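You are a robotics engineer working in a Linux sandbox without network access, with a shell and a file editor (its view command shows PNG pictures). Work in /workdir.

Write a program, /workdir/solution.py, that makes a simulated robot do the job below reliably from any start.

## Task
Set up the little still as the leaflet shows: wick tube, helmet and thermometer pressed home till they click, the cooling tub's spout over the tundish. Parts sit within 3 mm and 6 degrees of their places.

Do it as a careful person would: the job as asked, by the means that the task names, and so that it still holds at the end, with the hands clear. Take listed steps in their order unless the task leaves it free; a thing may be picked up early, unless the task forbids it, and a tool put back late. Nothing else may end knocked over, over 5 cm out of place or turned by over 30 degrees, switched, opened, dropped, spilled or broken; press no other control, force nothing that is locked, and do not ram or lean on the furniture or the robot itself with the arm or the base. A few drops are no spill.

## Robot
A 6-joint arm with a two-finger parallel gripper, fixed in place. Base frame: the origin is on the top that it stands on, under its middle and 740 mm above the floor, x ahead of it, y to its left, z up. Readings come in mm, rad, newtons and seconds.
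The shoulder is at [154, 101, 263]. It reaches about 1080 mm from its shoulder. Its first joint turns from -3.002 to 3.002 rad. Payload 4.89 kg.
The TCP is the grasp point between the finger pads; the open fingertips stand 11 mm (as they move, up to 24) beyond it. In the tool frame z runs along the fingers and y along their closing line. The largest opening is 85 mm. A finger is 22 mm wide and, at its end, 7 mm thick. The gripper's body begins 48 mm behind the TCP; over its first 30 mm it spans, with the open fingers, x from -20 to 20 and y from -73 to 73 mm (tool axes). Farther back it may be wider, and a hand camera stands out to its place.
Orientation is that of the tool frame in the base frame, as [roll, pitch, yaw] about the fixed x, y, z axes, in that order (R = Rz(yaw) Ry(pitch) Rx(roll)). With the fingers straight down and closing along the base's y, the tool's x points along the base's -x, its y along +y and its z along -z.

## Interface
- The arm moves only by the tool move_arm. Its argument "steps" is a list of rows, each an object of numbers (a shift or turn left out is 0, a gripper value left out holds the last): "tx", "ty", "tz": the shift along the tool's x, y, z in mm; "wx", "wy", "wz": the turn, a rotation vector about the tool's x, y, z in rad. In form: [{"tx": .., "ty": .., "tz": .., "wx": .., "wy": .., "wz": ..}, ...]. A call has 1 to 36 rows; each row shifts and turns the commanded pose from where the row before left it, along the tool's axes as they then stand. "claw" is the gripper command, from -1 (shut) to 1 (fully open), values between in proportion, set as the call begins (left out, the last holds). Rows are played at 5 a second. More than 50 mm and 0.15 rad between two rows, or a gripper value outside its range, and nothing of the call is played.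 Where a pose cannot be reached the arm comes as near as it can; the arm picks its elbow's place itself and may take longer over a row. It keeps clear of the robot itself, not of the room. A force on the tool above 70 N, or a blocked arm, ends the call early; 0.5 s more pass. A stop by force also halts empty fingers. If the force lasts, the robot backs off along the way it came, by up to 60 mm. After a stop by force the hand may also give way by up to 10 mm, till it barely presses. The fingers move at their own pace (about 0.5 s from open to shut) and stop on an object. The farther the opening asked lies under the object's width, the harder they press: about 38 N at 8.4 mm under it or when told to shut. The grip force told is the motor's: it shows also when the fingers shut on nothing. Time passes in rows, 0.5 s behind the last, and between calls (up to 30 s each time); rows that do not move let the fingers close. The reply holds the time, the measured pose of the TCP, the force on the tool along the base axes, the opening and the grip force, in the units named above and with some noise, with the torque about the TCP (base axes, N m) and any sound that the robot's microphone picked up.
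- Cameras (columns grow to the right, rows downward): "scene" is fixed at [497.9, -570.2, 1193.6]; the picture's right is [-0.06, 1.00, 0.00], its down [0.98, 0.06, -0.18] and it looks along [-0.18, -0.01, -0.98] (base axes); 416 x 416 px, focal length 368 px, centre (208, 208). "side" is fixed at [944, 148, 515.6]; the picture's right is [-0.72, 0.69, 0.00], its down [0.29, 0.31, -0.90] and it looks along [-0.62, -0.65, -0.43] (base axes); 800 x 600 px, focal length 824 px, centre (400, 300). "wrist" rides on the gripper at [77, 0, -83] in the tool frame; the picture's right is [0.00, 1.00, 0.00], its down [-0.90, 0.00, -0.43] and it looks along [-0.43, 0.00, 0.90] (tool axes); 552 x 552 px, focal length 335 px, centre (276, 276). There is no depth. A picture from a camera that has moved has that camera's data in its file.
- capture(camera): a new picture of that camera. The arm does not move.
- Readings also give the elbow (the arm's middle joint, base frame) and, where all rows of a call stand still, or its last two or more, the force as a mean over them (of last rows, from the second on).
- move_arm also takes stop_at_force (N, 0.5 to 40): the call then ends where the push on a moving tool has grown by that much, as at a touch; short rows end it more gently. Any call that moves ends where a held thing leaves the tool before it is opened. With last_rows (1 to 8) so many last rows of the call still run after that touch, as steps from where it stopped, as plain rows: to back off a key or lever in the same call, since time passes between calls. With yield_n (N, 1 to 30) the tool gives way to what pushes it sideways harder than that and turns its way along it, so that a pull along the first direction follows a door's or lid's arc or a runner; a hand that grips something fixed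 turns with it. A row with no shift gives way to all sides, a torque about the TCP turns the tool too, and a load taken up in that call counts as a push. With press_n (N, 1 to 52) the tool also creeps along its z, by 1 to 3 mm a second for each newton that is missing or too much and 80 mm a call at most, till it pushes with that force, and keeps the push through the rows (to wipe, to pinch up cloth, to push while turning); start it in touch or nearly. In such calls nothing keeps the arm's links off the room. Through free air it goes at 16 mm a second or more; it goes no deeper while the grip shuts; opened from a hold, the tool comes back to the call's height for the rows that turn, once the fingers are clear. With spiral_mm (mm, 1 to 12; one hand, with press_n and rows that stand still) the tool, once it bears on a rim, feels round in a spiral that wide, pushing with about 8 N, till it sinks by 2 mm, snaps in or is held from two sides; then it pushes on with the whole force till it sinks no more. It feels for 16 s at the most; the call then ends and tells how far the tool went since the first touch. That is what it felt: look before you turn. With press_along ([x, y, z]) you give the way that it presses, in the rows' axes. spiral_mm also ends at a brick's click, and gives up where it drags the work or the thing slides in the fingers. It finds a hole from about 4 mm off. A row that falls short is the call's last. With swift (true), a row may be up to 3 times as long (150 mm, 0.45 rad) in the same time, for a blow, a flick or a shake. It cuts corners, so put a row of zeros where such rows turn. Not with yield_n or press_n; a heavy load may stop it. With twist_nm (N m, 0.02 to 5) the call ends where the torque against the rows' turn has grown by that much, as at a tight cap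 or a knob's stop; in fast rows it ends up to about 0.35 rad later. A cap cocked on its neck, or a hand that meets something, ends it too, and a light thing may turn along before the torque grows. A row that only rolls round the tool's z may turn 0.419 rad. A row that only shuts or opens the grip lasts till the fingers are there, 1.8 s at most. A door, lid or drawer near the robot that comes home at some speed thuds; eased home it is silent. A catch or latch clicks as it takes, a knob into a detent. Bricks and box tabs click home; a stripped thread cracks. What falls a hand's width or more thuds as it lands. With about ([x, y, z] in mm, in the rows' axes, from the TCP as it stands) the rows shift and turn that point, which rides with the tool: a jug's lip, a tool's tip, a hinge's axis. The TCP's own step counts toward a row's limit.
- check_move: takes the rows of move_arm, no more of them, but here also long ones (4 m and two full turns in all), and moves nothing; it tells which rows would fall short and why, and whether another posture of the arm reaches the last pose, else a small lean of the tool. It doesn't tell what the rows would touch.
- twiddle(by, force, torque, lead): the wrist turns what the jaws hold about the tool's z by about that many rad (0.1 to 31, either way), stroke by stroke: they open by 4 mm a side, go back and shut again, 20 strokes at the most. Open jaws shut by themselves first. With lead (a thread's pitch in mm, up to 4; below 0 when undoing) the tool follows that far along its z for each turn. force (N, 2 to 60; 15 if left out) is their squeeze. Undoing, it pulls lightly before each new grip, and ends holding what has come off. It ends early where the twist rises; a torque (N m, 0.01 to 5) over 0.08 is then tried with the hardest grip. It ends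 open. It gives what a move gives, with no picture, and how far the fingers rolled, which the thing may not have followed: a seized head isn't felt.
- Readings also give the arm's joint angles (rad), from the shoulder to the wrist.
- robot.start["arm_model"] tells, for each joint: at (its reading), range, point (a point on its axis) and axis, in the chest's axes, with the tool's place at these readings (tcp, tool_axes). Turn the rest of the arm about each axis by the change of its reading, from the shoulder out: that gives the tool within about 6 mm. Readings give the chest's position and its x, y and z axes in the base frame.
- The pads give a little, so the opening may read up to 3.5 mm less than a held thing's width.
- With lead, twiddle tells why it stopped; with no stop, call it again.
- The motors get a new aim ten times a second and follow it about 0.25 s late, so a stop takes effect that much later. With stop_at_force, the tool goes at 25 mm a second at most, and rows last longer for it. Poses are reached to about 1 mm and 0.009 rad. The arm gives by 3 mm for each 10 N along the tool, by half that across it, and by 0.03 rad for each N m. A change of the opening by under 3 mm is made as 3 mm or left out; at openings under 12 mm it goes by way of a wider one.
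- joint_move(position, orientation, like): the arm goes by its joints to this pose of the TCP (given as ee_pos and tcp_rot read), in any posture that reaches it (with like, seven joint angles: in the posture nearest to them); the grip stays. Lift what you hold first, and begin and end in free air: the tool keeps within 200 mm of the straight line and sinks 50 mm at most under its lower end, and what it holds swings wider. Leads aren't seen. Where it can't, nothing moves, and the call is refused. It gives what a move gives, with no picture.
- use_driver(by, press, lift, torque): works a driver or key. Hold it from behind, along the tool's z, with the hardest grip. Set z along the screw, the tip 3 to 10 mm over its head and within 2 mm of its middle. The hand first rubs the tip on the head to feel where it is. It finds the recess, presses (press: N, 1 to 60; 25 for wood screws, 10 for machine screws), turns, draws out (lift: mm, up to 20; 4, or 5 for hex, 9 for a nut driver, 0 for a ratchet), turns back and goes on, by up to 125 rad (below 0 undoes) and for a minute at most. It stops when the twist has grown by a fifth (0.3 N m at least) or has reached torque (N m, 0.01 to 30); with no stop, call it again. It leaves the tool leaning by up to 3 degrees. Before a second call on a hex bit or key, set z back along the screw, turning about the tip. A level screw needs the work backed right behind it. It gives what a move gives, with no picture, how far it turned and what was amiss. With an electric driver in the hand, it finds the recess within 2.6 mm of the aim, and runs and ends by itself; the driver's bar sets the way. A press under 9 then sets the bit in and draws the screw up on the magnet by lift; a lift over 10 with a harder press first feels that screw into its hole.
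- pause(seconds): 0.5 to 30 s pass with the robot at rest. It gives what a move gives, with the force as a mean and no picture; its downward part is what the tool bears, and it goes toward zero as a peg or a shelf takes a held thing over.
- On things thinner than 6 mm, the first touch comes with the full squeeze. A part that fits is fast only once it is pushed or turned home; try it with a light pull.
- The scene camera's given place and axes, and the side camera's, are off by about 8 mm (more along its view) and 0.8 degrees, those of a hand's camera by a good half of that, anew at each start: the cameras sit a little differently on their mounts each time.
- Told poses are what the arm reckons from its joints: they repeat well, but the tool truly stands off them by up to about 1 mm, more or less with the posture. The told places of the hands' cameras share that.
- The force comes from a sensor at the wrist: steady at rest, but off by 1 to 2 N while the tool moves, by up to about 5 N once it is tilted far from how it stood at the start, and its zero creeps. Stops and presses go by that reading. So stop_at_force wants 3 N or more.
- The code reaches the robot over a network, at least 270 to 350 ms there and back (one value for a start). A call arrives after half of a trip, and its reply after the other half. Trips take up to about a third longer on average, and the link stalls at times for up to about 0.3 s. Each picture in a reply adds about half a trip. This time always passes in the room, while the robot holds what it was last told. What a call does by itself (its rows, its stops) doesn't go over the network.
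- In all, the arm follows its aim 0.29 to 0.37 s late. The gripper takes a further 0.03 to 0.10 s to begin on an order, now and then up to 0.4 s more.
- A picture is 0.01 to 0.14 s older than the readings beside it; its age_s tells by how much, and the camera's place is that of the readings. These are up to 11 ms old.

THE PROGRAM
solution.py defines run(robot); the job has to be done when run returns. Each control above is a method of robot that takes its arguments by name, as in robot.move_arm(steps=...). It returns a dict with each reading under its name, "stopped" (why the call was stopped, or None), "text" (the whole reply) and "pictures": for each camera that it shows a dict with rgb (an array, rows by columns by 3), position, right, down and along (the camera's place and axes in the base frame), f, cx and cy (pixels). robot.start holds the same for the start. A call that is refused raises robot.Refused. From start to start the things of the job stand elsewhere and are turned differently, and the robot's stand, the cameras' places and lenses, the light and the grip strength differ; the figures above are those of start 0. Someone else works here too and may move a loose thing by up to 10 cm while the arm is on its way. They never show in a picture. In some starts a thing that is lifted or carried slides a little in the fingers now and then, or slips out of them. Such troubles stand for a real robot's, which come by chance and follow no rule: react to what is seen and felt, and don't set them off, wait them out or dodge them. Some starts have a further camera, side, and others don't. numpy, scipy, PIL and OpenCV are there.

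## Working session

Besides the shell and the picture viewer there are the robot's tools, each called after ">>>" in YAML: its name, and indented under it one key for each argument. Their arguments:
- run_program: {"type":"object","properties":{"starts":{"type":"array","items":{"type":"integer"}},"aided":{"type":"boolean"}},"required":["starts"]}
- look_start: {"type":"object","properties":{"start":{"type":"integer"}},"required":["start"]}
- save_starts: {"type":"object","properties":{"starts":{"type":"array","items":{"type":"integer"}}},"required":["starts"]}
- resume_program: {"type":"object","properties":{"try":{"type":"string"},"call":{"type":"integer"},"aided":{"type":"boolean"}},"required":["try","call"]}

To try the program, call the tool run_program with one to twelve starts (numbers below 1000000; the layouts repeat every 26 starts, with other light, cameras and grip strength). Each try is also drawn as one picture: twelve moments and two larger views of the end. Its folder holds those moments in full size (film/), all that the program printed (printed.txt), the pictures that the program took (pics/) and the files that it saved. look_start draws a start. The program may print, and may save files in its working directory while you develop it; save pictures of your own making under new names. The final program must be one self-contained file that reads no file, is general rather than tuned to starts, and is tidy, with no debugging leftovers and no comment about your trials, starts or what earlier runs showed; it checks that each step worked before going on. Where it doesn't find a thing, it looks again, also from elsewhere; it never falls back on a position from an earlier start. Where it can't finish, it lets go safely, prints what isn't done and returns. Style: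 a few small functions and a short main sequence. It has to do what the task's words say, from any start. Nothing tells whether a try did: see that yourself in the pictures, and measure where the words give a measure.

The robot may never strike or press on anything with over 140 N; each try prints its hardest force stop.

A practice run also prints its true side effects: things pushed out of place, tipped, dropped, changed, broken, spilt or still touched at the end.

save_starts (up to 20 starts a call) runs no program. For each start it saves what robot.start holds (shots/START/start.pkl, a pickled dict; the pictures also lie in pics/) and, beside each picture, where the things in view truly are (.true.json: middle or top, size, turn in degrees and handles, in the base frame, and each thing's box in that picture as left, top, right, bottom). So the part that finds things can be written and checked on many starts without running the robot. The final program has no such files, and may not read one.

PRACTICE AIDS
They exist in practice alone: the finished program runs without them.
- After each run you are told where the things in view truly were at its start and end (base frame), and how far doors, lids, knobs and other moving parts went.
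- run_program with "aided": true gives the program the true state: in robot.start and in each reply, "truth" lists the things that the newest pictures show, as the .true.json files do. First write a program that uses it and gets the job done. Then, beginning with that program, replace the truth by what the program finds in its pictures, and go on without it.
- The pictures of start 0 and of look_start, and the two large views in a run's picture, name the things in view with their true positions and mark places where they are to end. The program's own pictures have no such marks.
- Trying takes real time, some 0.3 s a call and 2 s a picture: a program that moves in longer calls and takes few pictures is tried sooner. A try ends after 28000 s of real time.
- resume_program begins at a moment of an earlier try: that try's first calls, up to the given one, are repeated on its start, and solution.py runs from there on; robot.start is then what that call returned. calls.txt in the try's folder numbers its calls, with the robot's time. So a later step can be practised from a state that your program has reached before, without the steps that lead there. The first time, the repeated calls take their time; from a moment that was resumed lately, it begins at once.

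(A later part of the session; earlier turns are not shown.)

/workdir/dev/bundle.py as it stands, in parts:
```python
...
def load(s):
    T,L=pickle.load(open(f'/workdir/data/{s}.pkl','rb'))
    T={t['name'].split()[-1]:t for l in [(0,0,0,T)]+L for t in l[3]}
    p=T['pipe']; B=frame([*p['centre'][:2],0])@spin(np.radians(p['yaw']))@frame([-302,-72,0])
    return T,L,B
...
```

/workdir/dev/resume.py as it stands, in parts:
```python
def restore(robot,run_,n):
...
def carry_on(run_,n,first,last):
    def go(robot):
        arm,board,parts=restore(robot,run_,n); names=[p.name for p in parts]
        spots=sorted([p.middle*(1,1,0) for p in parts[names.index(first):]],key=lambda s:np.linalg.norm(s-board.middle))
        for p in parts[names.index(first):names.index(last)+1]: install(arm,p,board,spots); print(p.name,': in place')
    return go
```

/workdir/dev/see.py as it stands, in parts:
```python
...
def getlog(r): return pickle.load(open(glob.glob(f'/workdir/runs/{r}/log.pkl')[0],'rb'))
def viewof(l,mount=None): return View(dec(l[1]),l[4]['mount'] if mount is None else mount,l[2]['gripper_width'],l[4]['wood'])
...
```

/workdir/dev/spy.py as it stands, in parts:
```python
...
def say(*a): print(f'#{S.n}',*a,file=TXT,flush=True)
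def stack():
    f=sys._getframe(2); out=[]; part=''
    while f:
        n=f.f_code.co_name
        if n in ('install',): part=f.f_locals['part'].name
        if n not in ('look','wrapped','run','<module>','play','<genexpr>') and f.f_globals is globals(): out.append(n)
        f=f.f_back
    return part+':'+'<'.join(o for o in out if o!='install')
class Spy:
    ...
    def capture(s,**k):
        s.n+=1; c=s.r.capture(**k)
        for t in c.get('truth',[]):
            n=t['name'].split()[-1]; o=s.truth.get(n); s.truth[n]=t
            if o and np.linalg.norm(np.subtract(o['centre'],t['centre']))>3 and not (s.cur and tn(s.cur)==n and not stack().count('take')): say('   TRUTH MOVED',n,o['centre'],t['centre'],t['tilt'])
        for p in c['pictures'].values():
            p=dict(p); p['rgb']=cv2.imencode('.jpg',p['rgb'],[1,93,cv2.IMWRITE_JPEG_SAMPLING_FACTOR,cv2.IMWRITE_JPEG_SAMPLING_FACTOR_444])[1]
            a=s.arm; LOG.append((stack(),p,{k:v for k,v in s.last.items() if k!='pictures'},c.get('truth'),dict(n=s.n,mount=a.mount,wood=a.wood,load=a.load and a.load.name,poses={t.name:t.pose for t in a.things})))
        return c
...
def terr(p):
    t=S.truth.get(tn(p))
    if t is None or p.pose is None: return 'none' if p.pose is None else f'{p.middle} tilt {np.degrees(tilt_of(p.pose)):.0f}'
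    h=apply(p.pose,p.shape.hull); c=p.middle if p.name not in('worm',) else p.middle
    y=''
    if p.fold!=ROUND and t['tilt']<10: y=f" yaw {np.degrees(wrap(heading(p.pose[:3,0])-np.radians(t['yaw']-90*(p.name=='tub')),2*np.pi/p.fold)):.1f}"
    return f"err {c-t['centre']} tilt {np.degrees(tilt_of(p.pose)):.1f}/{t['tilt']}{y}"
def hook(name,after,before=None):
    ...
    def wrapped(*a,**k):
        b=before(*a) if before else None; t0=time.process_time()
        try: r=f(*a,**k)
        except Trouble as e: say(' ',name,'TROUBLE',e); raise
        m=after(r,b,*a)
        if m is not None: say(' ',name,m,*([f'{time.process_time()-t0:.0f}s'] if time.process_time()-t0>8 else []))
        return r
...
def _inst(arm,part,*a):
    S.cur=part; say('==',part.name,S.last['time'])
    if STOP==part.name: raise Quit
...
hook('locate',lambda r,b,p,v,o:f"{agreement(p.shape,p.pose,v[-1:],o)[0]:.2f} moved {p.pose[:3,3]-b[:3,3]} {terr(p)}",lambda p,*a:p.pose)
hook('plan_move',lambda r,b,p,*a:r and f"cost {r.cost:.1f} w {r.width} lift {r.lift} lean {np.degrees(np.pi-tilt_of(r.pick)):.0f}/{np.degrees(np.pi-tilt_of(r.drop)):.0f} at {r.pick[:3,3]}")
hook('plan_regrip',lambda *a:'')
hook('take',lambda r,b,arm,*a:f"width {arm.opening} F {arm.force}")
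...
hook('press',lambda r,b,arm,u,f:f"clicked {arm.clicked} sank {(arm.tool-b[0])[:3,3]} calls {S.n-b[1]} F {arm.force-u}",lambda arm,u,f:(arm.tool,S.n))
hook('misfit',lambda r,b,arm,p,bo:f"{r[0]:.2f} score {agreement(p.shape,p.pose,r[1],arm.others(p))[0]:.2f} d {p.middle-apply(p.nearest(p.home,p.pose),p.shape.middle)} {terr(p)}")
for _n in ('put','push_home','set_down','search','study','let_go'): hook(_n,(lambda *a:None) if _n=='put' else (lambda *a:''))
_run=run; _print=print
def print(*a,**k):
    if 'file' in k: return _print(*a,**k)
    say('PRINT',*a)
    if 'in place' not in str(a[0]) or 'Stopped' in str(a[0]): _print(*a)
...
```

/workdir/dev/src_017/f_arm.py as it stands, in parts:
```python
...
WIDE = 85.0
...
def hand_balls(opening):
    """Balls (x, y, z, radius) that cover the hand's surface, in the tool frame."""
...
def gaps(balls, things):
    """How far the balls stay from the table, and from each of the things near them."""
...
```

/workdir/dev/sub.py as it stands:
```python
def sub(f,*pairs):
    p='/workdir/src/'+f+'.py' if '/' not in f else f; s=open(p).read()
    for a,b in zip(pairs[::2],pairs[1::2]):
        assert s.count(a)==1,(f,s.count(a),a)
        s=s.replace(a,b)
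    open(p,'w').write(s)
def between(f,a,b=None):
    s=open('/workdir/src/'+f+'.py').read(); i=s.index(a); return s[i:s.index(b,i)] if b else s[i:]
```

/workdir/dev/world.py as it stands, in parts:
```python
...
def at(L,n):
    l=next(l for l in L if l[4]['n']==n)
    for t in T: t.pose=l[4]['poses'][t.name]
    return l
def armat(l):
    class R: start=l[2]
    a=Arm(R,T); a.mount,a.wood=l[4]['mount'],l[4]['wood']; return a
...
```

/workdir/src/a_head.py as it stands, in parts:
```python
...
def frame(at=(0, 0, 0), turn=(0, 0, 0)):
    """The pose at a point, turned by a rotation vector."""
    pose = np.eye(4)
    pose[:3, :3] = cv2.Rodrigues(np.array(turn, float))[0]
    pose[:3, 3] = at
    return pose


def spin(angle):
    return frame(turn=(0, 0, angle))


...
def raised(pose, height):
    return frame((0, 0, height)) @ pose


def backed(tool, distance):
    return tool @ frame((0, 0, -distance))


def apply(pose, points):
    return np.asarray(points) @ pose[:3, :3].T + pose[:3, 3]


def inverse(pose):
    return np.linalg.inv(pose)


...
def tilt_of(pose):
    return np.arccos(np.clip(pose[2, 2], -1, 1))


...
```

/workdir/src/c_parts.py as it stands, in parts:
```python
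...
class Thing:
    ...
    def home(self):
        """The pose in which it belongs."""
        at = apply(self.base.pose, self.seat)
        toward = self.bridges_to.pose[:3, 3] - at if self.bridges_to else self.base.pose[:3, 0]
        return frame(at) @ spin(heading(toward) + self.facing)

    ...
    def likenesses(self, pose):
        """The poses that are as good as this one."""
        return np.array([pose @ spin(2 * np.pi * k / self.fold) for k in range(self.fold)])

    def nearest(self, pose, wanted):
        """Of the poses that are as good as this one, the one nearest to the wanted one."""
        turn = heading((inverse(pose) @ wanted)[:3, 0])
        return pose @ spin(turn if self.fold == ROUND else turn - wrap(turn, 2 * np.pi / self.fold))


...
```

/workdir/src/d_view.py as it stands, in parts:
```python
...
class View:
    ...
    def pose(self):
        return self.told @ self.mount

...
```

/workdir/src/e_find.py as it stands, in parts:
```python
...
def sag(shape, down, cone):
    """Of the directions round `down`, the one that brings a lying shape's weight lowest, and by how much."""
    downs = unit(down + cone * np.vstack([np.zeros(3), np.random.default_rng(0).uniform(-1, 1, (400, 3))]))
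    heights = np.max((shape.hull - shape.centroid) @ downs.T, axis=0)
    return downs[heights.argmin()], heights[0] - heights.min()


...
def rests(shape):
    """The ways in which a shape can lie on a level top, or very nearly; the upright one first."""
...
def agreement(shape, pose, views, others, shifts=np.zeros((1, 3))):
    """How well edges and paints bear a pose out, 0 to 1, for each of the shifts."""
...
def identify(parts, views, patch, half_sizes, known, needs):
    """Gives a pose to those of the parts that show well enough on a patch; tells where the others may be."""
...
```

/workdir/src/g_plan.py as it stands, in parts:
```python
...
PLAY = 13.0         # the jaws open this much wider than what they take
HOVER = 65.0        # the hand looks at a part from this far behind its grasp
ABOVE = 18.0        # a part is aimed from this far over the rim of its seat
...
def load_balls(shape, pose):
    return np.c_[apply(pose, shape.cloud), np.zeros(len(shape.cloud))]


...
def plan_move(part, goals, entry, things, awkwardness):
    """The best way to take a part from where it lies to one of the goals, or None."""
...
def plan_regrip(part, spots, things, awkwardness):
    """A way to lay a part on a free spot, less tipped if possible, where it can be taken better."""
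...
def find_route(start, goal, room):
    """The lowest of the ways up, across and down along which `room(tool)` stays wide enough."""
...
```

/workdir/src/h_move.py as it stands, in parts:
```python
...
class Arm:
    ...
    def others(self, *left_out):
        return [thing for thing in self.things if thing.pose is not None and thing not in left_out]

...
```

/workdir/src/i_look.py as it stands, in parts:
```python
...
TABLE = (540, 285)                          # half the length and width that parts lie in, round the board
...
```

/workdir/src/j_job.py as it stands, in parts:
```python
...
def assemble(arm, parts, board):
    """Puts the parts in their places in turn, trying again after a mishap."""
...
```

```bash
cd /workdir && cat src/i_look* src/j_job*
```

```text
# ---------------------------------------------------------------- looking round

OVER_LEAFLET, OVER_PARTS = 305.0, 120.0     # heights at which the tool clears these
TABLE = (540, 285)                          # half the length and width that parts lie in, round the board


def find_board(arm, board, scene):
    """Finds the base board from high over the spot that the scene camera watches, or from round it."""
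    eye, along = scene.pose[:3, 3], scene.pose[:3, 2]
    for offset in sorted(grid(150, 150, 150).reshape(-1, 3), key=np.linalg.norm):
        spot = eye - along * eye[2] / along[2] + offset
        with suppress(Trouble):
            view = arm.look_at(spot, 500, slope=1.5)
            found = sightings(board.shape, Clues([view], frame(spot), (330, 330), 5, []), [], rests(board.shape)[:1], 3)
            if found and found[0][0] > 0.3:
                board.pose, arm.wood = found[0][1], view.wood
                return view
    raise Trouble("the base board is not in sight")


def find_leaflet(arm, leaflet, board, views):
    """Finds the leaflet, which stands behind the board and faces it."""
    behind, turns = board.pose @ frame((0, 270, 0)), np.radians(np.arange(-15, 16, 3))
    for x in (0, -200, 200):
        with suppress(Trouble):
            views.append(arm.look_at(apply(board.pose, (x, 200, 100)), 540, slope=0.95, side=heading(-board.pose[:3, 1])))
        score, pose = combed(leaflet.shape, views, behind, (420, 60), turns)
        if score > 0.25:
            break
    leaflet.pose = pose


def calibrate_on(arm, board, high):
    """Finds how the camera sits on the hand, and just where the board lies."""
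    views, ahead = [high], heading(board.pose[:3, 0])
    for quarter, x in enumerate((70, -70, -70, 70)):
        side = ahead + (quarter + 0.5) * np.pi / 2
        views.append(arm.look_at(apply(board.pose, (x, 0, 30)), 260, slope=(1.13, 1.3)[quarter % 2], side=side))
    board.pose, arm.mount = calibrate(board.shape, board.pose, views, (10, 10, 8, 6, 4, 3, 2, 1.5, 1, 1))
    if agreement(board.shape, board.pose, views, [])[0] < 0.35:
        raise Trouble("the base board does not show as it should")
    return views


def survey(arm, board, distance, rows=(-90, 70)):
    """Views that cover the table in rows along the board."""
    views = []
    for row, y in enumerate(rows):
        for x in np.arange(-400, 401, 200) * (-1) ** row:
            with suppress(Trouble):
                views.append(arm.look_at(apply(board.pose, (x, y, 0)), distance, slope=1.5, side=heading(y * board.pose[:3, 1])))
    return views


def find_rack(arm, rack, pipe, board, views):
    """Finds the rack by the swan neck that stands in it."""
    known = arm.others()
    found = sightings(pipe.shape, Clues(views, board.pose, TABLE, 3, known), known, [raised(rests(pipe.shape)[0], rack.top)], 3)
    if found and found[0][0] > 0.35:
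        pipe.pose = found[0][1]
        pipe.pose = fit(pipe.shape, pipe.pose, best_views(views, pipe.middle), ON_TABLE, known, count=500)
        rack.pose = raised(pipe.pose, -pipe.pose[2, 3])


def find_parts(arm, parts, views, patch, half_sizes):
    """Finds parts in the views, with closer looks wherever a missing one may be."""
    visited = []
    for hunch in identify(parts, views, patch, half_sizes, arm.others(), ((0.5, 4), (0.45, 10))):
        missing = [part for part in parts if part.pose is None]
        if missing and len(visited) < 4 + len(parts) and all(np.linalg.norm(hunch - place) > 35 for place in visited):
            visited.append(hunch)
            size = 20 + max(part.shape.reach for part in missing)
            with suppress(Trouble):
                identify(missing, arm.look_round(hunch, 190 + size, 3), frame(hunch * (1, 1, 0)), (size, size), arm.others(), ((0.33, 2),))


def find_everything(arm, board, rack, leaflet, wall, parts):
    """Maps the table; parts that are not found now are searched for when their turn comes."""
    scene = View(arm.robot.start["pictures"]["scene"])
    arm.floor = OVER_LEAFLET
    high = find_board(arm, board, scene)
    wall.pose = board.pose @ frame((0, 460, 0))
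    find_leaflet(arm, leaflet, board, [scene, high])
    arm.floor = OVER_PARTS
    views = calibrate_on(arm, board, high) + survey(arm, board, 330)
    leaflet.pose = fit(leaflet.shape, leaflet.pose, views, ON_TABLE, spans=(6, 4, 2, 1))
    find_rack(arm, rack, next(part for part in parts if part.bridges_to), board, views)
    find_parts(arm, parts, views, board.pose, TABLE)
    arm.floor = -np.inf


def matched(part, views, others):
    """The pose that suits the views best, near the one that the part was thought to have."""
    shifts = grid(6, 6, 1).reshape(-1, 3)
    scores = agreement(part.shape, part.pose, views, others, shifts) - 0.015 * np.linalg.norm(shifts, axis=1)
    return refined(part.shape, frame(shifts[scores.argmax()]) @ part.pose, views, others)


def locate(part, views, others):
    """Fits a part to some views, or fails if the last one doesn't show it about where it was."""
    pose = matched(part, views, others)
    if agreement(part.shape, pose, views[-1:], others)[0] < 0.2:
        raise Trouble("it is not where it was")
    part.pose = pose


def find_in_seat(arm, part):
    """Finds a part that has fallen into its seat, or nearly."""
    views, others = arm.look_round(apply(part.home, part.shape.middle), 170 + part.shape.reach, 3), arm.others()
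    pose = jogged(part.shape, part.home, views, others, 3)
    if agreement(part.shape, pose, views, others)[0] > 0.35:
        part.pose = pose


def find_nearby(arm, part):
    """Finds a part on the table round the place where it was last."""
    spot = part.lost_at * (1, 1, 0)
    find_parts(arm, [part], arm.look_round(spot, 300, 3), frame(spot), (200, 200))


def find_anywhere(arm, part, board, distance, rows):
    find_parts(arm, [part], survey(arm, board, distance, rows), board.pose @ frame((0, np.mean(rows), 0)), TABLE)


def search(arm, part, board):
    """Finds a part anew: in its seat if it fell near there, round where it was last, or all over the table."""
    ways = [partial(find_anywhere, board=board, distance=distance, rows=rows)
            for distance, rows in ((330, (-90, 70)), (330, (200, 330)), (280, (-130, 20)))]
    if part.lost_at is not None:
        over_seat = np.linalg.norm((part.lost_at - apply(part.home, part.shape.middle))[:2]) < 50 + part.shape.reach
        ways = [find_in_seat] * int(over_seat) + [find_nearby] + ways
    arm.floor = OVER_PARTS
    for way in ways:
        with suppress(Trouble):
            if part.pose is None:
                way(arm, part)
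    arm.floor = -np.inf
    if part.pose is None:
        raise Trouble(f"the {part.name} is nowhere in sight")


def study(arm, part, board):
    """Finds just how a part lies, by close views from three sides."""
    if part.pose is None:
        search(arm, part, board)
    with suppress(Trouble):
        views, others = arm.look_round(part.middle, 150 + part.shape.reach, 3, part), arm.others(part)
        part.pose = jogged(part.shape, matched(part, views, others), views, others)
        if agreement(part.shape, part.pose, views, others)[0] < 0.27:
            part.lose()
# ---------------------------------------------------------------- putting the still together

FIRM, HARD = 9.0, 52.0      # pushes, in newtons, that bed a part down and that make any catch take


def take(arm, part, plan):
    """Goes to a part, making sure up to the last that it is there, grips it and lifts it."""
    planned, grasp, views = part.pose, inverse(part.pose) @ plan.pick, []
    arm.jaws(plan.width + PLAY)
    arm.travel(backed(plan.pick, HOVER), 1)
    for distance in (HOVER, 0):
        views.append(arm.look())
        locate(part, views, arm.others(part))
        pick = part.nearest(part.pose, planned) @ grasp
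        if max(np.divide(apart(pick, plan.pick), (6, 0.2))) > 1:
            raise Trouble("it has moved")
        arm.settle(backed(pick, distance))
        if distance and arm.feel(pick, 6, 5):
            raise Trouble("something is in the fingers' way")
    arm.grip(part, plan.width)
    with suppress(Trouble):
        locate(part, [arm.look()], arm.others(part))
    arm.in_hand = inverse(arm.tool) @ part.pose
    arm.shift(UP * plan.lift)


def check_hold(arm, view):
    """Measures how the load has slid or swung between the pads, if it shows well enough."""
    part, tool = arm.load, arm.tool
    across, closing, along = tool[:3, :3].T
    down, pads = unit(closing * closing[2] - UP), apply(tool, (0, 0, fingertip(arm.opening) - 8))
    turns = [0.03 * np.r_[np.cross(axis, part.middle - pads), axis] for axis in (closing, across, along)]
    freedoms = np.array([np.r_[way, 0, 0, 0] for way in (down, np.cross(down, closing), closing)] + turns)

    def merit(pose):
        distance, angle = apart(pose, part.pose)
        return agreement(part.shape, pose, [view], [])[0] - min(0.02 * distance + 0.6 * angle, 0.12)

    for widest in (15, 90):
        guesses = [nudged(part.pose, np.r_[slide * down, swing * closing], pads)
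                   for slide in range(0, 13, 2) for swing in np.radians(np.arange(-widest, widest + 1, 5))]
        best = max((fit(part.shape, pose, [view], freedoms, count=500, hold=(10, 400, 200, 30, 100, 100))
                    for pose in [part.pose, *sorted(guesses, key=merit)[-4:]]), key=merit)
        if merit(best) > 0.15:
            part.pose, arm.in_hand = best, inverse(tool) @ best
            return


def arm_error(arm, view, board):
    """The shift by which the board shows off its place: the arm's own error in this posture."""
    return fit(board.shape, board.pose, [view], ON_TABLE[:2], arm.others(board), count=900, hold=10) @ inverse(board.pose)


def sighted(arm, thing, mouth, radius, views, error=np.eye(4)):
    """A copy of a thing, shifted so that the portion round its mouth suits the views."""
    portion = thing.shape.portion(lambda points: np.linalg.norm(points - mouth, axis=1) < radius)
    return replace(thing, pose=fit(portion, error @ thing.pose, views, ON_TABLE[:2], arm.others(thing), count=400, hold=20))


def aim(arm, part, board):
    """From over the seat, finds the tool's pose that puts the load into it."""
    view = arm.look()
    check_hold(arm, view)
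    error, far = arm_error(arm, view, board), part.bridges_to
    seen = replace(part, base=sighted(arm, part.base, part.seat + UP * part.entry, 22 + part.shape.half[1], [view], error),
                   bridges_to=far and sighted(arm, far, far.crown, 25, [view], error))
    return part.nearest(seen.home, part.pose) @ inverse(arm.in_hand)


def lower(arm, part, drop):
    """Feels the load down into its seat, down a chamfer or round a spiral if need be; tells whether it is in."""
    arm.settle(raised(drop, part.entry + 4), 0.2)
    if not arm.feel(raised(drop, -15), 7, 2):
        raise Trouble("there is nothing where its seat should be")
    for feeling in ({}, {"spiral_mm": 4}):
        if arm.tool[2, 3] - drop[2, 3] > part.slack:
            arm.play([np.eye(4)] * 9, press_n=12, press_along=[float(-z) for z in arm.tool[2, :3]], **feeling)
    return arm.tool[2, 3] - drop[2, 3] <= part.slack


def press(arm, unloaded, force):
    """Pushes straight down, harder and harder, up to a force or a click."""
    for _ in range(14):
        push = arm.force - unloaded
        if arm.clicked or push[2] > force:
            break
        arm.shift((*0.08 * push[:2], -2.2))


def ease(arm, unloaded):
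    """Gives way till the hand hardly presses any more."""
    for _ in range(5):
        push = arm.force - unloaded
        if push[2] < 6 and np.linalg.norm(push[:2]) < 2.5:
            break
        arm.shift((*0.1 * push[:2], 0.15 * max(push[2] - 2, 0)))


def seat(arm, part, drop):
    """Lowers the load and presses it home; tells whether it is in."""
    unloaded = arm.force
    entered = lower(arm, part, drop)
    if entered:
        press(arm, unloaded, HARD if part.clicks else FIRM)
    ease(arm, unloaded)
    return arm.clicked or (entered and (not part.clicks or arm.tool[2, 3] - drop[2, 3] < part.slack / 2))


def put(arm, part, drop, board):
    """Carries the load to its seat and leaves it there, pressed home if it is to click."""
    height = part.entry + ABOVE
    for _ in range(4):
        arm.travel(raised(drop, height), 1)
        planned, drop = drop, aim(arm, part, board)
        if max(np.divide(apart(drop, planned), (12, 0.15))) > 1:
            tools = part.likenesses(part.home) @ inverse(arm.in_hand)
            drop, _ = best_tool(tools, arm.opening, arm.others(part), height, arm.awkwardness, 40)
            if drop is None:
                raise Trouble("it has swung too far in the fingers")
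        elif seat(arm, part, drop):
            part.pose = drop @ arm.in_hand
            return arm.release()
        else:
            arm.shift(UP * (drop[2, 3] + height - arm.tool[2, 3]))
    raise Trouble("it does not go into its seat")


def push_home(arm, part):
    """Presses on a part's top with the shut fingertips."""
    top = apply(part.pose, part.crown)
    tools = [frame(top) @ spin(turn) @ pitch(np.pi) @ frame((0, 0, -fingertip(0))) for turn in np.radians(np.arange(0, 360, 15))]
    tool, _ = best_tool(np.array(tools), 0, arm.others(part), 25, arm.awkwardness, 40)
    if tool is None:
        raise Trouble("there is no way to press on it")
    arm.jaws(0)
    arm.travel(raised(tool, 25), 0.3)
    unloaded = arm.force
    if arm.feel(raised(tool, -5), 7, 2):
        press(arm, unloaded, HARD)
        ease(arm, unloaded)
    arm.shift(UP * HOVER)
    arm.jaws(WIDE)


def misfit(arm, part, board, views):
    """Looks at a part in its seat from two sides; tells how far off it is, in shares of what is allowed."""
    others, home = arm.others(part), part.nearest(part.home, part.pose)
    with suppress(Trouble):
        views = arm.look_round(apply(home, part.shape.middle), 140 + part.shape.reach, 2, part, views)
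    for view in views:
        view.told = inverse(arm_error(arm, view, board)) @ view.told
    part.pose = fit(part.shape, turned(part.shape, home, views, others), views, TWISTS, others,
                    spans=(4, 3, 3, 2, 2, 1.5, 1.5, 1, 1, 1), count=500, hold=(3, 3, 3, 0.3, 0.3, 3))
    if agreement(part.shape, part.pose, views, others)[0] < 0.2:
        return np.inf, views
    home = part.nearest(part.home, part.pose)
    x, y, z = part.middle - apply(home, part.shape.middle)
    return max(np.hypot(x, y) / 3, z / 3, apart(part.pose, home)[1] / 0.07), views


def note_seated(arm, part, views):
    """Notes a seated part as upright and at its seat's height, with its mouth where the views show it."""
    x, y, _ = apply(part.pose, part.crown)
    part.pose = frame((x, y, part.home[2, 3])) @ spin(heading(part.pose[:3, 0]))
    part.pose = sighted(arm, part, part.crown, 12 + 1.2 * part.shape.half[1], views).pose
    part.seated = True


def recheck(arm, parts, board):
    """Looks again at the seated parts that are on top, and notes any that has been knocked out of place."""
    for number, part in reversed(list(enumerate(parts))):
        if part.seated and not part.clicks and not any(
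                other.seated and (other.bridges_to is part or np.linalg.norm((other.pose - part.pose)[:2, 3]) < 10)
                for other in parts[number + 1:]):
            noted = part.pose
            off, views = misfit(arm, part, board, [])
            if views and off > (1.4 if part.shape.reach > 35 else 3):
                print(f"{part.name}: it has been knocked out of place")
                part.seated = False
            else:
                part.pose = noted


def set_down(arm, drop):
    """Puts the load down gently, the tool at about this pose, and lets go of it."""
    arm.travel(raised(drop, next((height for height in (10, 20, 35) if arm.room(raised(drop, height)) > 3), 60)))
    arm.feel(raised(drop, -15), 6, 2)
    arm.release()


def let_go(arm, plan):
    """Frees the hand after a mishap; a loose load goes back to where it was taken from."""
    with suppress(Trouble):
        if arm.load and not arm.clicked:
            set_down(arm, plan.pick)
            return
    with suppress(Trouble):
        if arm.load:
            arm.feel(raised(arm.tool, -arm.tool[2, 3]), 6)
        arm.release()


def install(arm, part, board, spots):
    """One try at putting a part in its place, or at laying it down so that it can be held for that."""
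    plan, arm.heard, things = None, "", arm.others(part)
    try:
        plan = plan_move(part, part.likenesses(part.home), part.entry, things, arm.awkwardness)
        if plan is None:
            plan = plan_regrip(part, spots, things, arm.awkwardness)
            take(arm, part, plan)
            return set_down(arm, plan.drop)
        take(arm, part, plan)
        put(arm, part, plan.drop, board)
        if part.clicks and not arm.clicked:
            push_home(arm, part)
        off, views = misfit(arm, part, board, [arm.look()])
        if not (arm.clicked if part.clicks else off < 1 + 0.05 * part.tries):
            raise Trouble("it does not sit right")
        note_seated(arm, part, views)
    except Trouble as trouble:
        print(f"{part.name}: {trouble}")
        arm.shunned += [plan.pick, plan.drop] if plan else []
        let_go(arm, plan)
        if arm.clicked and part.pose is not None:
            note_seated(arm, part, [])


def assemble(arm, parts, board):
    """Puts the parts in their places in turn, trying again after a mishap."""
    places = [part.middle * (1, 1, 0) for part in parts if part.pose is not None] + [board.pose[:3, 3]]
    spots = np.array([a + share * (b - a) for a, b in itertools.permutations(places, 2) for share in (0, 0.25, 0.5)])
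    while part := next((part for part in parts if not part.seated), None):
        if part.tries == 12:
            raise Trouble(f"the {part.name} could not be put in place")
        if part.tries or part.pose is None or tilt_of(part.pose) > 0.1:
            study(arm, part, board)
        if part.pose is not None:
            install(arm, part, board, spots)
            if part.pose is None:
                search(arm, part, board)
                recheck(arm, parts, board)
            elif part.seated:
                print(f"{part.name}: in place")
        part.tries += 1
        if all(part.seated for part in parts):
            recheck(arm, parts, board)


def run(robot):
    board, rack = Thing("base board", board_shape(), top=16), Thing("rack", rack_shape(), top=8)
    leaflet, wall = Thing("leaflet", leaflet_shape(), printed=True), Thing("wall", wall_shape())
    parts = still_parts(board)
    arm = Arm(robot, [*parts, board, rack, leaflet, wall, Thing("stand", stand_shape(), pose=np.eye(4))])
    try:
        find_everything(arm, board, rack, leaflet, wall, parts)
        assemble(arm, parts, board)
    except Trouble as trouble:
        print(f"Stopped, as {trouble}. Not done: {', '.join(part.name for part in parts if not part.seated)}.")
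```

```bash
cd /workdir && cat dev/resume.py dev/plan1.py dev/world.py dev/sub.py dev/final.py dev/tr.sh dev/see.py; ls runs; df -h . | tail -1; free -m
```

```text
def restore(robot,run_,n):
    L=pickle.load(open(f'/workdir/runs/{run_}/log.pkl','rb')); st=next(l for l in L if l[4]['n']>n)[4]; del L
    board, rack = Thing("base board", board_shape(), top=16), Thing("rack", rack_shape(), top=8)
    leaflet, wall = Thing("leaflet", leaflet_shape(), printed=True), Thing("wall", wall_shape())
    parts = still_parts(board)
    arm = Arm(robot, [*parts, board, rack, leaflet, wall, Thing("stand", stand_shape(), pose=np.eye(4))])
    for t in arm.things: t.pose=st['poses'][t.name]
    arm.mount,arm.wood,arm.opening=st['mount'],st['wood'],robot.start['gripper_width']; S.n=n
    if st['load']: arm.load=next(p for p in parts if p.name==st['load']); arm.in_hand=inverse(arm.tool)@arm.load.pose
    return arm,board,parts
def carry_on(run_,n,first,last):
    def go(robot):
        arm,board,parts=restore(robot,run_,n); names=[p.name for p in parts]
        spots=sorted([p.middle*(1,1,0) for p in parts[names.index(first):]],key=lambda s:np.linalg.norm(s-board.middle))
        for p in parts[names.index(first):names.index(last)+1]: install(arm,p,board,spots); print(p.name,': in place')
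    return go
exec(open('/workdir/dev/bundle.py').read())
np.set_printoptions(precision=1,suppress=True,linewidth=200,legacy='1.25')
board=Thing('board',board_shape(),top=16); parts=still_parts(board); rack=Thing('rack',rack_shape(),top=8); leaf=Thing('leaflet',leaflet_shape()); stand=Thing('stand',stand_shape(),pose=np.eye(4)); wall=Thing('wall',wall_shape())
class R: pass
def tipped(p,t,turn):
    way=min(rests(p.shape),key=lambda r:abs(np.degrees(tilt_of(r))-t['tilt']))
    return frame([*t['centre'][:2],max(0,t['foot_top_z'][0])])@spin(turn)@way
for s in map(int,sys.argv[1:]):
    T={t['name'].split()[-1]:t for f in glob.glob(f'shots/{s}/pics/*.true.json') for t in json.load(open(f))['things']}
    if 'pipe' not in T: print(s,'no pipe'); continue
    r=R(); r.start=pickle.load(open(f'shots/{s}/start.pkl','rb')); arm=Arm(r,parts+[board,rack,leaf,stand,wall])
    for n,p in zip(NAMES,parts):
        t=T.get(tname(n)); p.pose=None if t is None else tipped(p,t,np.radians(t['yaw'])) if t['tilt'] else truepose(n,t)
    rack.pose=raised(parts[10].pose,-39.5); board.pose=rack.pose@frame((-226.4,-73,0)); wall.pose=board.pose@frame((0,460,0))
    leaf.pose=frame([*T['leaflet']['centre'][:2],0])@spin(np.radians(T['leaflet']['yaw'])) if 'leaflet' in T else board.pose@frame((-280,290,0))
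    out=[]; spots=sorted([p.middle*(1,1,0) for p in parts if p.pose is not None],key=lambda q:np.linalg.norm(q-board.middle)); at=toolof(r.start)
    for p in parts:
        for k in range(3):
            if p.pose is None: break
            t0=time.time(); th=arm.others(p); pl=plan_move(p,p.likenesses(p.home),p.entry,th,arm.awkwardness); re=pl is None
            if re:
                try: pl=plan_regrip(p,spots,th,arm.awkwardness)
                except Trouble: out.append(f'{p.name[:4]} NONE {time.time()-t0:.0f}s'); break
            t1=time.time(); arm.opening=pl.width+PLAY; r0=find_route(at,backed(pl.pick,HOVER),arm.room)
            arm.load,arm.in_hand,arm.opening=p,inverse(pl.pick)@p.pose,pl.width
            r1=find_route(raised(pl.pick,pl.lift),raised(pl.drop,p.entry+ABOVE),arm.room); arm.load=None
            tl=np.degrees(tilt_of(p.pose)); p.pose=pl.drop@arm.in_hand; at=backed(pl.drop,HOVER)
            if re or tl>3 or pl.cost>14 or r0 is None or r1 is None or time.time()-t0>15: out.append(f"{p.name[:4]} t{tl:.0f}{'->%d'%np.degrees(tilt_of(p.pose)) if re else ''} c{pl.cost:.0f} {np.degrees(np.pi-tilt_of(pl.pick)):.0f}/{np.degrees(np.pi-tilt_of(pl.drop)):.0f} {'X0' if r0 is None else ''}{'X1' if r1 is None else ''} {t1-t0:.0f}+{time.time()-t1:.0f}s")
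            if not re: break
        p.pose=p.home
    print(s,' | '.join(out),flush=True)
exec(open('/workdir/dev/see.py').read().split("if __name__")[0])
np.set_printoptions(precision=1,suppress=True,linewidth=200,legacy='1.25')
board, rack = Thing("base board", board_shape(), top=16), Thing("rack", rack_shape(), top=8)
leaflet, wall = Thing("leaflet", leaflet_shape(), printed=True), Thing("wall", wall_shape())
parts=still_parts(board); stand=Thing("stand", stand_shape(), pose=np.eye(4))
T=[*parts,board,rack,leaflet,wall,stand]; P={t.name:t for t in T}
def at(L,n):
    l=next(l for l in L if l[4]['n']==n)
    for t in T: t.pose=l[4]['poses'][t.name]
    return l
def armat(l):
    class R: start=l[2]
    a=Arm(R,T); a.mount,a.wood=l[4]['mount'],l[4]['wood']; return a
def tru(l,p): return next((t for t in l[3] or [] if t['name'].split()[-1]=={'wick tube':'tube','swan neck':'pipe','base board':'board'}.get(p.name,p.name)),None)
def sub(f,*pairs):
    p='/workdir/src/'+f+'.py' if '/' not in f else f; s=open(p).read()
    for a,b in zip(pairs[::2],pairs[1::2]):
        assert s.count(a)==1,(f,s.count(a),a)
        s=s.replace(a,b)
    open(p,'w').write(s)
def between(f,a,b=None):
    s=open('/workdir/src/'+f+'.py').read(); i=s.index(a); return s[i:s.index(b,i)] if b else s[i:]
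# final.py run-glob : last true state of every part against its place (needs an aided spy run)
exec(open('/workdir/dev/world.py').read())
Z=dict(burner=32,tube=52,trivet=51,boiler=116,sieve=149,helmet=177,flask=38,tundish=62,tub=126,worm=138,pipe=206.5,thermometer=252)
for d in sorted(glob.glob(f'/workdir/runs/{sys.argv[1]}')):
    try: L=getlog(d.split('/')[-1])
    except Exception: print(d,'no log'); continue
    at(L,L[-1][4]['n']); t={x['name'].split()[-1]:x for l in L for x in l[3] or []}; out=[]
    for p in parts:
        k={'wick tube':'tube','swan neck':'pipe'}.get(p.name,p.name); x=t.get(k)
        if not x: out.append(k+' ?'); continue
        loc=apply(inverse(board.pose),x['centre']); ref=np.array(BURNER_RING if k not in('flask','tundish','tub','worm','pipe') else FLASK_RING if k in('flask','tundish') else PEDESTAL,float)
        if k=='tub': ref=ref+(0,-17,0)
        if k=='pipe': ref=np.add(BURNER_RING,(78.4,0,0))
        e=loc-ref-(0,0,Z[k]); y=np.degrees(wrap(np.radians(x['yaw'])-heading(board.pose[:3,0]))) if k=='tub' else 0
        if np.hypot(*e[:2])>2.2 or abs(e[2])>1.2 or x['tilt']>2 or abs(y)>2: out.append(f"{k} {e} t{x['tilt']} y{y:.0f}")
    print(d.split('/')[-1],L[-1][4]['n'],' | '.join(out))
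#!/bin/bash
# tr.sh run part-regex : trace lines of those parts
awk -v pat="$2" '/ == /{on=($0~pat)} on' /workdir/runs/$1/trace.txt | cut -c1-${3:-170}
# see.py run/start pattern [cols size] : sheet of the logged pictures whose tag matches
exec(open('/workdir/dev/bundle.py').read())
import re
def getlog(r): return pickle.load(open(glob.glob(f'/workdir/runs/{r}/log.pkl')[0],'rb'))
def viewof(l,mount=None): return View(dec(l[1]),l[4]['mount'] if mount is None else mount,l[2]['gripper_width'],l[4]['wood'])
if __name__=='__main__':
    L=getlog(sys.argv[1]); ims=[]; cols=int(sys.argv[3]) if len(sys.argv)>3 else 3; size=int(sys.argv[4]) if len(sys.argv)>4 else 552
    for l in L:
        tag=f"#{l[4]['n']} {l[0]}"
        if re.search(sys.argv[2],tag): ims.append(label(cv2.resize(np.ascontiguousarray(dec(l[1])['rgb'][...,::-1]),(size,size),interpolation=cv2.INTER_AREA),tag[:60]))
    print(len(ims)); sheet('see',ims[:24],cols)
003_start27
004_start27
005_start27
006_start12
007_start12
008_start12
009_start56
009_start60
010_start19
010_start21
010_start23
010_start33
010_start35
010_start55
010_start57
010_start59
010_start62
010_start66
010_start68
010_start74
011_start0
011_start12
012_start26
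012_start27
012_start32
012_start37
012_start39
012_start41
013_start2
013_start21
013_start32
013_start8
014_start10
014_start23
014_start32
014_start4
014_start41
014_start8
015_start10
015_start23
015_start32
015_start8
016_start32
017_start23
017_start29
017_start4
017_start40
017_start45
017_start48
017_start8
/dev/vda        252G  3.4G   78G   5% /
               total        used        free      shared  buff/cache   available
Mem:            3984         349        3327          13         540        3635
Swap:              0           0           0
```

```bash
cd /workdir && cp -r src dev/src_018pre && python - <<'E'
exec(open('dev/sub.py').read())
sub('/workdir/dev/spy.py',
"""        if n in ('install',): part=f.f_locals['part'].name
        if n not in ('look','wrapped','run','<module>','play','<genexpr>') and f.f_globals is globals(): out.append(n)""",
"""        if n in ('install','study','search','misfit') and not part: part=f.f_locals['part'].name
        if n not in ('look','wrapped','run','<module>','play','<genexpr>','assemble','go') and f.f_globals is globals(): out.append(n)""",
"""    S.cur=part; say('==',part.name,S.last['time'])""","""    S.cur=part; say('==',part.name,S.last['time'],'try',part.tries,terr(part))""",
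"""hook('misfit',lambda r,b,arm,p,bo:f"{r[0]:.2f} score {agreement(p.shape,p.pose,r[1],arm.others(p))[0]:.2f} d {p.middle-apply(p.nearest(p.home,p.pose),p.shape.middle)} {terr(p)}")
for _n in ('put','push_home','set_down','search','study','let_go'): hook(_n,(lambda *a:None) if _n=='put' else (lambda *a:''))""",
"""hook('misfit',lambda r,b,arm,p,bo,v:f"{p.name} {r[0]:.2f} score {agreement(p.shape,p.pose,r[1],arm.others(p))[0]:.2f} d {p.middle-apply(p.nearest(p.home,p.pose),p.shape.middle)} {terr(p)}")
for _n in ('push_home','set_down','let_go','recheck'): hook(_n,lambda *a:'')
hook('put',lambda *a:None)
for _n in ('search','study','find_in_seat','find_nearby','find_anywhere'): hook(_n,lambda r,b,arm,p,*a:f"{p.name} {terr(p)}")
hook('jogged',lambda r,b,sh,po,v,o,*a:f"{agreement(sh,po,v,o)[0]:.2f} -> {agreement(sh,r,v,o)[0]:.2f} tilt {np.degrees(tilt_of(po)):.0f} -> {np.degrees(tilt_of(r)):.0f} at {apply(r,sh.middle)}")""",
"""m=after(r,b,*a)""","""m=after(r,b,*a) if not (name=='plan_move' and sys._getframe(1).f_code.co_name=='plan_regrip') else None""",
"""hook('plan_regrip',lambda *a:'')""","""hook('plan_regrip',lambda r,b,p,*a:f"cost {r.cost:.1f} lean {np.degrees(np.pi-tilt_of(r.pick)):.0f}/{np.degrees(np.pi-tilt_of(r.drop)):.0f} to {r.drop[:3,3]} tilt {np.degrees(tilt_of(r.drop@inverse(r.pick)@p.pose)):.0f}")""",
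"""r and f"cost {r.cost:.1f} w""","""'None' if r is None else f"cost {r.cost:.1f} w""",
"""load=a.load and a.load.name,""","""load=a.load and a.load.name,seated=[t.name for t in a.things if t.seated],""")
sub('/workdir/dev/resume.py',between('../dev/resume','def carry_on'),'''def carry_on(run_,n,first,last):
    def go(robot):
        arm,board,parts=restore(robot,run_,n); names=[p.name for p in parts]
        for p in parts[:names.index(first)]: p.seated=True
        assemble(arm,parts[:names.index(last)+1],board)
    return go
''')
sub('/workdir/dev/plan1.py',"""spots=sorted([p.middle*(1,1,0) for p in parts if p.pose is not None],key=lambda q:np.linalg.norm(q-board.middle));""","""places=[p.middle*(1,1,0) for p in parts if p.pose is not None]+[board.pose[:3,3]]; spots=np.array([a+s_*(b-a) for a,b in itertools.permutations(places,2) for s_ in (0,.25,.5)]);""")
E
cat dev/bundle.py | head -30; cat dev/lib.py
cat > /tmp/t1.py <<'E'
exec(open('/workdir/dev/world.py').read())
for p in parts:
    print(p.name,[(round(np.degrees(tilt_of(r))),round(sag(p.shape,-r[2,:3],0.13)[1],1)) for r in rests(p.shape)])
E
export OMP_NUM_THREADS=1 OPENBLAS_NUM_THREADS=1; time python /tmp/t1.py
```

```text
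exec(open('/workdir/dev/lib.py').read())
from scipy.spatial import cKDTree
import inspect
def defaults(f): return {k:p.default for k,p in inspect.signature(f).parameters.items()}
def tune(make,par,obs,free,spans=(2,1.5,1,1),mounts=False,count=1200,prior=0.5):
    """obs: list of [pose, views, freedoms]; poses (and mounts) refitted jointly"""
    par=dict(par); n=len(free)
    for span in spans:
        jit={k:v+1e-2*np.sin(i*7.1+1) for i,(k,v) in enumerate(par.items())}
        sh=make(**jit); alt=[]
        for k in free:
            s2=make(**{**jit,k:jit[k]+1e-4}); alt.append((s2.at,None if len(s2.at)==len(sh.at) else cKDTree(s2.at)))
        own=cKDTree(sh.at)
        H=np.eye(n)*prior; g=np.zeros(n); res=[]; back=[]
        for o in obs:
            Js=[];Rs=[];Ws=[]; about=apply(o[0],sh.middle)
            for v in o[1]:
                pts,nrm=v.outline(sh,o[0],o[3] if len(o)>3 and isinstance(o[3],list) else (),count)
                if len(pts)<20: continue
                tg,w=edge_targets(v,pts,nrm,span); u=v.project(pts); r=np.sum((u-tg)*nrm,1); loc=apply(inverse(o[0]),pts)
                J=[]; i0=own.query(loc)[1]
                for at,tr in alt:
                    if tr is None: q=at[i0]
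                    else: d,i=tr.query(loc); q=at[i]
                    q=np.where((np.linalg.norm(q-loc,axis=1)<1e-2)[:,None],q,loc)
                    J.append(np.sum((v.project(apply(o[0],q))-u)*nrm,1)/1e-4)
                for tw in o[2]: J.append(np.sum((v.project(apply(nudged(np.eye(4),tw*1e-3,about),pts))-u)*nrm,1)/1e-3)
                if mounts:
                    for e in np.eye(6)*1e-3: J.append(np.sum((v.pixels(apply(inverse(v.pose@frame(e[:3],e[3:]/300)),pts))-u)*nrm,1)/1e-3)
                Js.append(np.array(J).T);Rs.append(r);Ws.append(w/(1+(r/(span/2))**2))
import pickle,sys,glob,time,json
for _f in sorted(glob.glob('/workdir/src/*.py')): exec(compile(open(_f).read(),_f,'exec'))
def dec(p):
    p=dict(p)
    if p['rgb'].ndim<3: p['rgb']=cv2.imdecode(p['rgb'],1)
    return p
def toolof(r):
    T=np.eye(4); T[:3,:3]=Rotation.from_euler('xyz',r['tcp_rot']).as_matrix(); T[:3,3]=r['ee_pos']; return T
def crop(view,items,size=400,pad=1.15,centre=None,h=None,others=()):
    """items: [(shape,pose)]"""
    sh,po=items[0] if items else (None,None)
    c=view.project(apply(po,sh.middle)) if centre is None else np.array(centre,float)
    if h is None: h=max(12,sh.reach*view.scale(apply(po,sh.middle))*pad)
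    k=size/2/h
    M=np.array([[k,0,size/2-k*c[0]],[0,k,size/2-k*c[1]]])
    im=np.ascontiguousarray(cv2.warpAffine(view.rgb,M,(size,size),flags=cv2.INTER_CUBIC)[...,::-1])
    for sh,po in items:
        pts,_=view.outline(sh,po,others,int(300+sh.reach*4))
        for u in (view.project(pts)-c)*k+size/2: cv2.circle(im,tuple(np.round(u).astype(int)),1,(255,255,0),-1 if size>300 else 0) if size>300 else cv2.line(im,tuple(np.round(u).astype(int)),tuple(np.round(u).astype(int)),(255,255,0))
    return im
def sheet(name,ims,cols):
    ims=list(ims)
    while len(ims)%cols: ims.append(ims[0]*0)
    cv2.imwrite(f'/workdir/view/{name}.png',np.vstack([np.hstack(ims[i:i+cols]) for i in range(0,len(ims),cols)]))
def label(im,t): cv2.putText(im,t,(3,14),0,0.45,(0,0,0),3); cv2.putText(im,t,(3,14),0,0.45,(0,255,255),1); return im
burner [(0, 0.0), (90, 0.0), (139, 0.0), (180, 0.0)]
wick tube [(0, 0.0), (49, 0.0), (90, 0.0), (141, 0.0), (180, 0.0)]
trivet [(0, 0.0), (82, 0.6), (180, 0.0), (69, 0.0), (82, 0.7), (89, 0.0), (82, 0.7), (69, 0.0), (83, 0.5), (89, 0.0), (82, 0.7), (69, 0.0), (83, 0.8), (89, 0.0)]
boiler [(0, 0.0), (73, 0.7), (98, 1.1), (121, 0.0), (180, 0.0)]
sieve [(0, 0.0), (120, 0.0), (180, 0.0)]
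helmet [(0, 0.0), (71, 0.6), (84, 0.5), (105, 0.6), (116, 0.0), (180, 0.0)]
flask [(0, 0.0), (90, 0.0), (180, 0.0)]
tundish [(0, 0.0), (62, 0.0), (180, 0.0)]
tub [(0, 0.0), (121, 0.1), (180, 0.0), (92, 1.1), (90, 0.1), (90, 0.1), (90, 0.1), (90, 0.0), (90, 0.0), (90, 0.1), (90, 0.1), (92, 1.3)]
worm [(0, 0.5), (37, 1.1), (90, 0.1), (180, 0.0), (39, 1.4), (90, 0.1), (39, 1.2), (90, 0.3), (41, 1.3), (90, 0.2), (43, 1.2), (90, 0.2), (45, 1.2), (90, 0.1), (47, 1.1), (90, 0.1), (47, 1.1), (90, 0.1), (49, 1.1), (90, 0.3), (90, 0.2), (51, 1.1), (90, 0.3), (90, 0.1)]
swan neck [(0, 12.6), (168, 0.1), (165, 0.3), (155, 0.4), (90, 0.0), (23, 0.9), (84, 0.8), (90, 0.0), (154, 0.2), (165, 0.3)]
thermometer [(0, 0.1), (48, 0.0), (90, 0.0), (180, 0.0)]
real	0m3.690s
user	0m3.267s
sys	0m0.302s
```

```bash
cd /workdir && cat > dev/plan2.py <<'E'
# plan2.py run part-names... : planner on each rest pose at random places
exec(open('/workdir/dev/world.py').read())
L=getlog(sys.argv[1]); l=next(l for l in L if l[0].startswith('burner')); del L
rng=np.random.default_rng(int(sys.argv[2])); N=int(sys.argv[3])
for name in sys.argv[4:]:
    p=next(q for q in parts if q.name.startswith(name)); ways={}
    for w in rests(p.shape):
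        if sag(p.shape,-w[2,:3],0.13)[1]<0.85: ways.setdefault(round(np.degrees(tilt_of(w))/10),[]).append(w)
    for key,ws in sorted(ways.items()):
      for rep in range(N):
        if key==0: continue
        for t in T: t.pose=l[4]['poses'][t.name]
        arm=armat(l); places=[q.middle*(1,1,0) for q in parts if q.pose is not None]+[board.pose[:3,3]]
        spots=np.array([a+s*(b-a) for a,b in itertools.permutations(places,2) for s in (0,.25,.5)])
        for q in parts[:parts.index(p)]: q.pose=q.home
        start=p.middle*(1,1,0)
        while True:
            s=rng.uniform(); at_=start*(1-s)+s*p.home[:3,3]*(1,1,0)+np.r_[rng.normal(size=2)*60,0]
            p.pose=frame(at_)@spin(rng.uniform(0,6.28))@ws[rng.integers(len(ws))]
            g=gaps(load_balls(p.shape,p.pose),arm.others(p))
            if len(g)<2 or g[1:].min()>5: break
        out=[f"{p.name[:6]} r{np.hypot(at_[0]-60,at_[1]):.0f}"]; here=arm.tool
        for k in range(4):
            t0=time.time(); th=arm.others(p); pl=plan_move(p,p.likenesses(p.home),p.entry,th,arm.awkwardness); re=pl is None
            if re:
                try: pl=plan_regrip(p,spots,th,arm.awkwardness)
                except Trouble: out.append(f't{np.degrees(tilt_of(p.pose)):.0f} NONE {time.time()-t0:.0f}s'); break
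            t1=time.time(); arm.opening=min(pl.width+PLAY,WIDE); r0=find_route(here,backed(pl.pick,HOVER),arm.room)
            arm.load,arm.in_hand,arm.opening=p,inverse(pl.pick)@p.pose,pl.width
            r1=find_route(raised(pl.pick,pl.lift),raised(pl.drop,20 if re else p.entry+ABOVE),arm.room); arm.load=None
            tl=np.degrees(tilt_of(p.pose)); p.pose=pl.drop@arm.in_hand; here=backed(pl.drop,HOVER)
            out.append(f"t{tl:.0f}{'->%d'%np.degrees(tilt_of(p.pose)) if re else ' home'} c{pl.cost:.0f} {np.degrees(np.pi-tilt_of(pl.pick)):.0f}/{np.degrees(np.pi-tilt_of(pl.drop)):.0f} {'X0' if r0 is None else ''}{'X1' if r1 is None else ''} {t1-t0:.0f}+{time.time()-t1:.0f}s")
            if not re: break
        print(' | '.join(out),flush=True)
E
export OMP_NUM_THREADS=1 OPENBLAS_NUM_THREADS=1
(timeout 560 python dev/plan2.py 017_start40 1 2 burner wick trivet boiler sieve helmet > /tmp/p1.txt 2>&1 &) ; timeout 560 python dev/plan2.py 017_start40 1 2 flask tundish thermo worm tub swan > /tmp/p2.txt 2>&1; cat /tmp/p1.txt /tmp/p2.txt
```

```text
burner r776 | t90->90 c2 15/15  75+0s | t90 home c16 15/75  31+1s
burner r753 | t90 home c18 15/75  32+1s
burner r825 | t139->90 c4 19/30  19+0s | t90 home c13 45/45  15+2s
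burner r516 | t139->90 c4 19/30  16+1s | t90 home c13 45/45  14+2s
burner r628 | t180->90 c8 60/30  13+1s | t90 home c13 45/45  13+1s
burner r641 | t180->90 c13 30/61  36+1s | t90 home c13 30/60  16+2s
wick t r412 | t49 home c18 35/15  31+0s
wick t r496 | t49 home c14 19/30  33+1s
wick t r333 | t90->49 c11 0/41  44+1s | t49 home c12 34/15  34+1s
wick t r623 | t90->49 c10 15/26  41+1s | t49 home c12 34/15  25+0s
flask r471 | t90 home c10 45/45  7+1s
flask r494 | t90 home c11 15/75  17+1s
flask r456 | t180->90 c11 60/33  9+1s | t90 home c10 45/45  8+1s
flask r477 | t180->90 c11 60/33  9+1s | t90 home c10 45/45  8+1s
tundis r339 | t62 home c8 17/45  11+1s
tundis r476 | t62 home c6 32/30  6+1s
tundis r388 | t180->179 c10 0/0  117+1s | t180->179 c8 0/0  81+0s | t180->179 c8 0/0  63+0s | t180->179 c8 0/0  83+0s
```

```bash
cd /workdir && export OMP_NUM_THREADS=1 OPENBLAS_NUM_THREADS=1; cat > /tmp/t2.py <<'E'
exec(open('/workdir/dev/world.py').read())
import cProfile,pstats
L=getlog('017_start40'); l=next(l for l in L if l[0].startswith('burner')); del L
for t in T: t.pose=l[4]['poses'][t.name]
arm=armat(l); p=P['wick tube']; parts[0].pose=parts[0].home
p.pose=frame(p.middle*(1,1,0))@spin(1)@rests(p.shape)[1]
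pr=cProfile.Profile(); pr.enable()
pl=plan_move(p,p.likenesses(p.home),p.entry,arm.others(p),arm.awkwardness)
pr.disable(); print(pl and pl.cost); pstats.Stats(pr).sort_stats('cumtime').print_stats(16)
print(len(hand_balls(30)))
E
python /tmp/t2.py | cut -c1-150; uptime
```

```text
None
         17312797 function calls in 41.834 seconds

   Ordered by: cumulative time
   List reduced from 177 to 16 due to restriction <16>

   ncalls  tottime  percall  cumtime  percall filename:lineno(function)
        1    0.005    0.005   41.833   41.833 /workdir/src/g_plan.py:113(plan_move)
      288    0.009    0.000   41.390    0.144 /workdir/src/g_plan.py:106(best_tool)
      288    0.015    0.000   40.972    0.142 /workdir/src/g_plan.py:48(cheapest)
     3001    0.009    0.000   40.951    0.014 /workdir/src/g_plan.py:110(<lambda>)
     3001    0.057    0.000   40.942    0.014 /workdir/src/g_plan.py:60(access_cost)
    10238    0.109    0.000   40.334    0.004 /workdir/src/g_plan.py:23(body_gaps)
    20495    6.987    0.000   33.912    0.002 /workdir/src/f_arm.py:92(gaps)
   116804    2.136    0.000   11.679    0.000 /workdir/src/b_model.py:101(distance)
   499961    5.920    0.000    5.920    0.000 {method 'reduce' of 'numpy.ufunc' objects}
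   116804    4.171    0.000    4.171    0.000 {built-in method scipy.ndimage._nd_image.geometric_transform}
   448846    4.054    0.000    4.137    0.000 /workdir/src/a_head.py:54(apply)
    10238    0.200    0.000    4.100    0.000 /workdir/src/f_arm.py:81(arm_balls)


3472
 01:14:04 up  7:19,  0 users,  load average: 1.21, 1.55, 1.09
```

```bash
cd /workdir && export OMP_NUM_THREADS=1 OPENBLAS_NUM_THREADS=1; cat > dev/idt.py <<'E'
# idt.py runs... : startup identify on the logged surveys
exec(open('/workdir/dev/world.py').read())
for r in sys.argv[1:]:
    L=getlog(r); l=next(l for l in L if l[0].startswith('burner')); at(L,l[4]['n'])
    S=[x for x in L if x[4]['n']<l[4]['n'] and ('survey' in x[0] or 'calibrate' in x[0] or 'find_board' in x[0])]
    truth={t['name'].split()[-1]:t for x in S for t in x[3] or []}; del L
    V=[viewof(x,l[4]['mount']) for x in S]
    for p in parts:
        if not p.bridges_to: p.pose=None
    t0=time.time(); h=identify(parts,V,board.pose,TABLE,[t for t in T if t.pose is not None],((0.5,4),(0.45,10)))
    out=[]
    for p in parts:
        t=truth[{'wick tube':'tube','swan neck':'pipe'}.get(p.name,p.name)]
        if p.pose is None: out.append(f"{p.name} MISSING t{t['tilt']} hunch {[k for k,x in enumerate(h) if np.linalg.norm(x-t['centre'])<25][:2]}"); continue
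        e=p.middle-t['centre']; tl=np.degrees(tilt_of(p.pose))
        if np.linalg.norm(e)>3 or abs(tl-t['tilt'])>3 or t['tilt']>3: out.append(f"{p.name} {e} t{tl:.0f}/{t['tilt']}")
    print(r,f'{time.time()-t0:.0f}s',' | '.join(out),flush=True)
E
(timeout 560 python dev/idt.py 017_start8 017_start29 017_start4 017_start45 > /tmp/p1.txt 2>&1 &) ; timeout 560 python dev/idt.py 017_start23 017_start40 017_start48 > /tmp/p2.txt 2>&1; sleep 45; cat /tmp/p1.txt /tmp/p2.txt
```

```text
017_start8 57s wick tube MISSING t0 hunch [0, 3] | tundish [ 0.4 -1.  -0.3] t61/60 | worm MISSING t90 hunch [1, 2] | thermometer [-0.1 -0.8 -0. ] t48/47
017_start29 38s worm [ 0.4 -0.6 -0.1] t30/30
017_start4 30s worm [-1.  -0.5 -0.7] t90/90 | thermometer [-0.4 -1.4  0.5] t50/48
017_start45 33s worm MISSING t0 hunch [0, 1]
017_start23 51s tundish MISSING t0 hunch [] | worm MISSING t0 hunch [0, 1] | thermometer [103.2 300.8  17.3] t7/180
017_start40 18s worm [-0.3 -0.4  0.5] t90/90
017_start48 56s worm [1.9 0.6 0.6] t90/90
```

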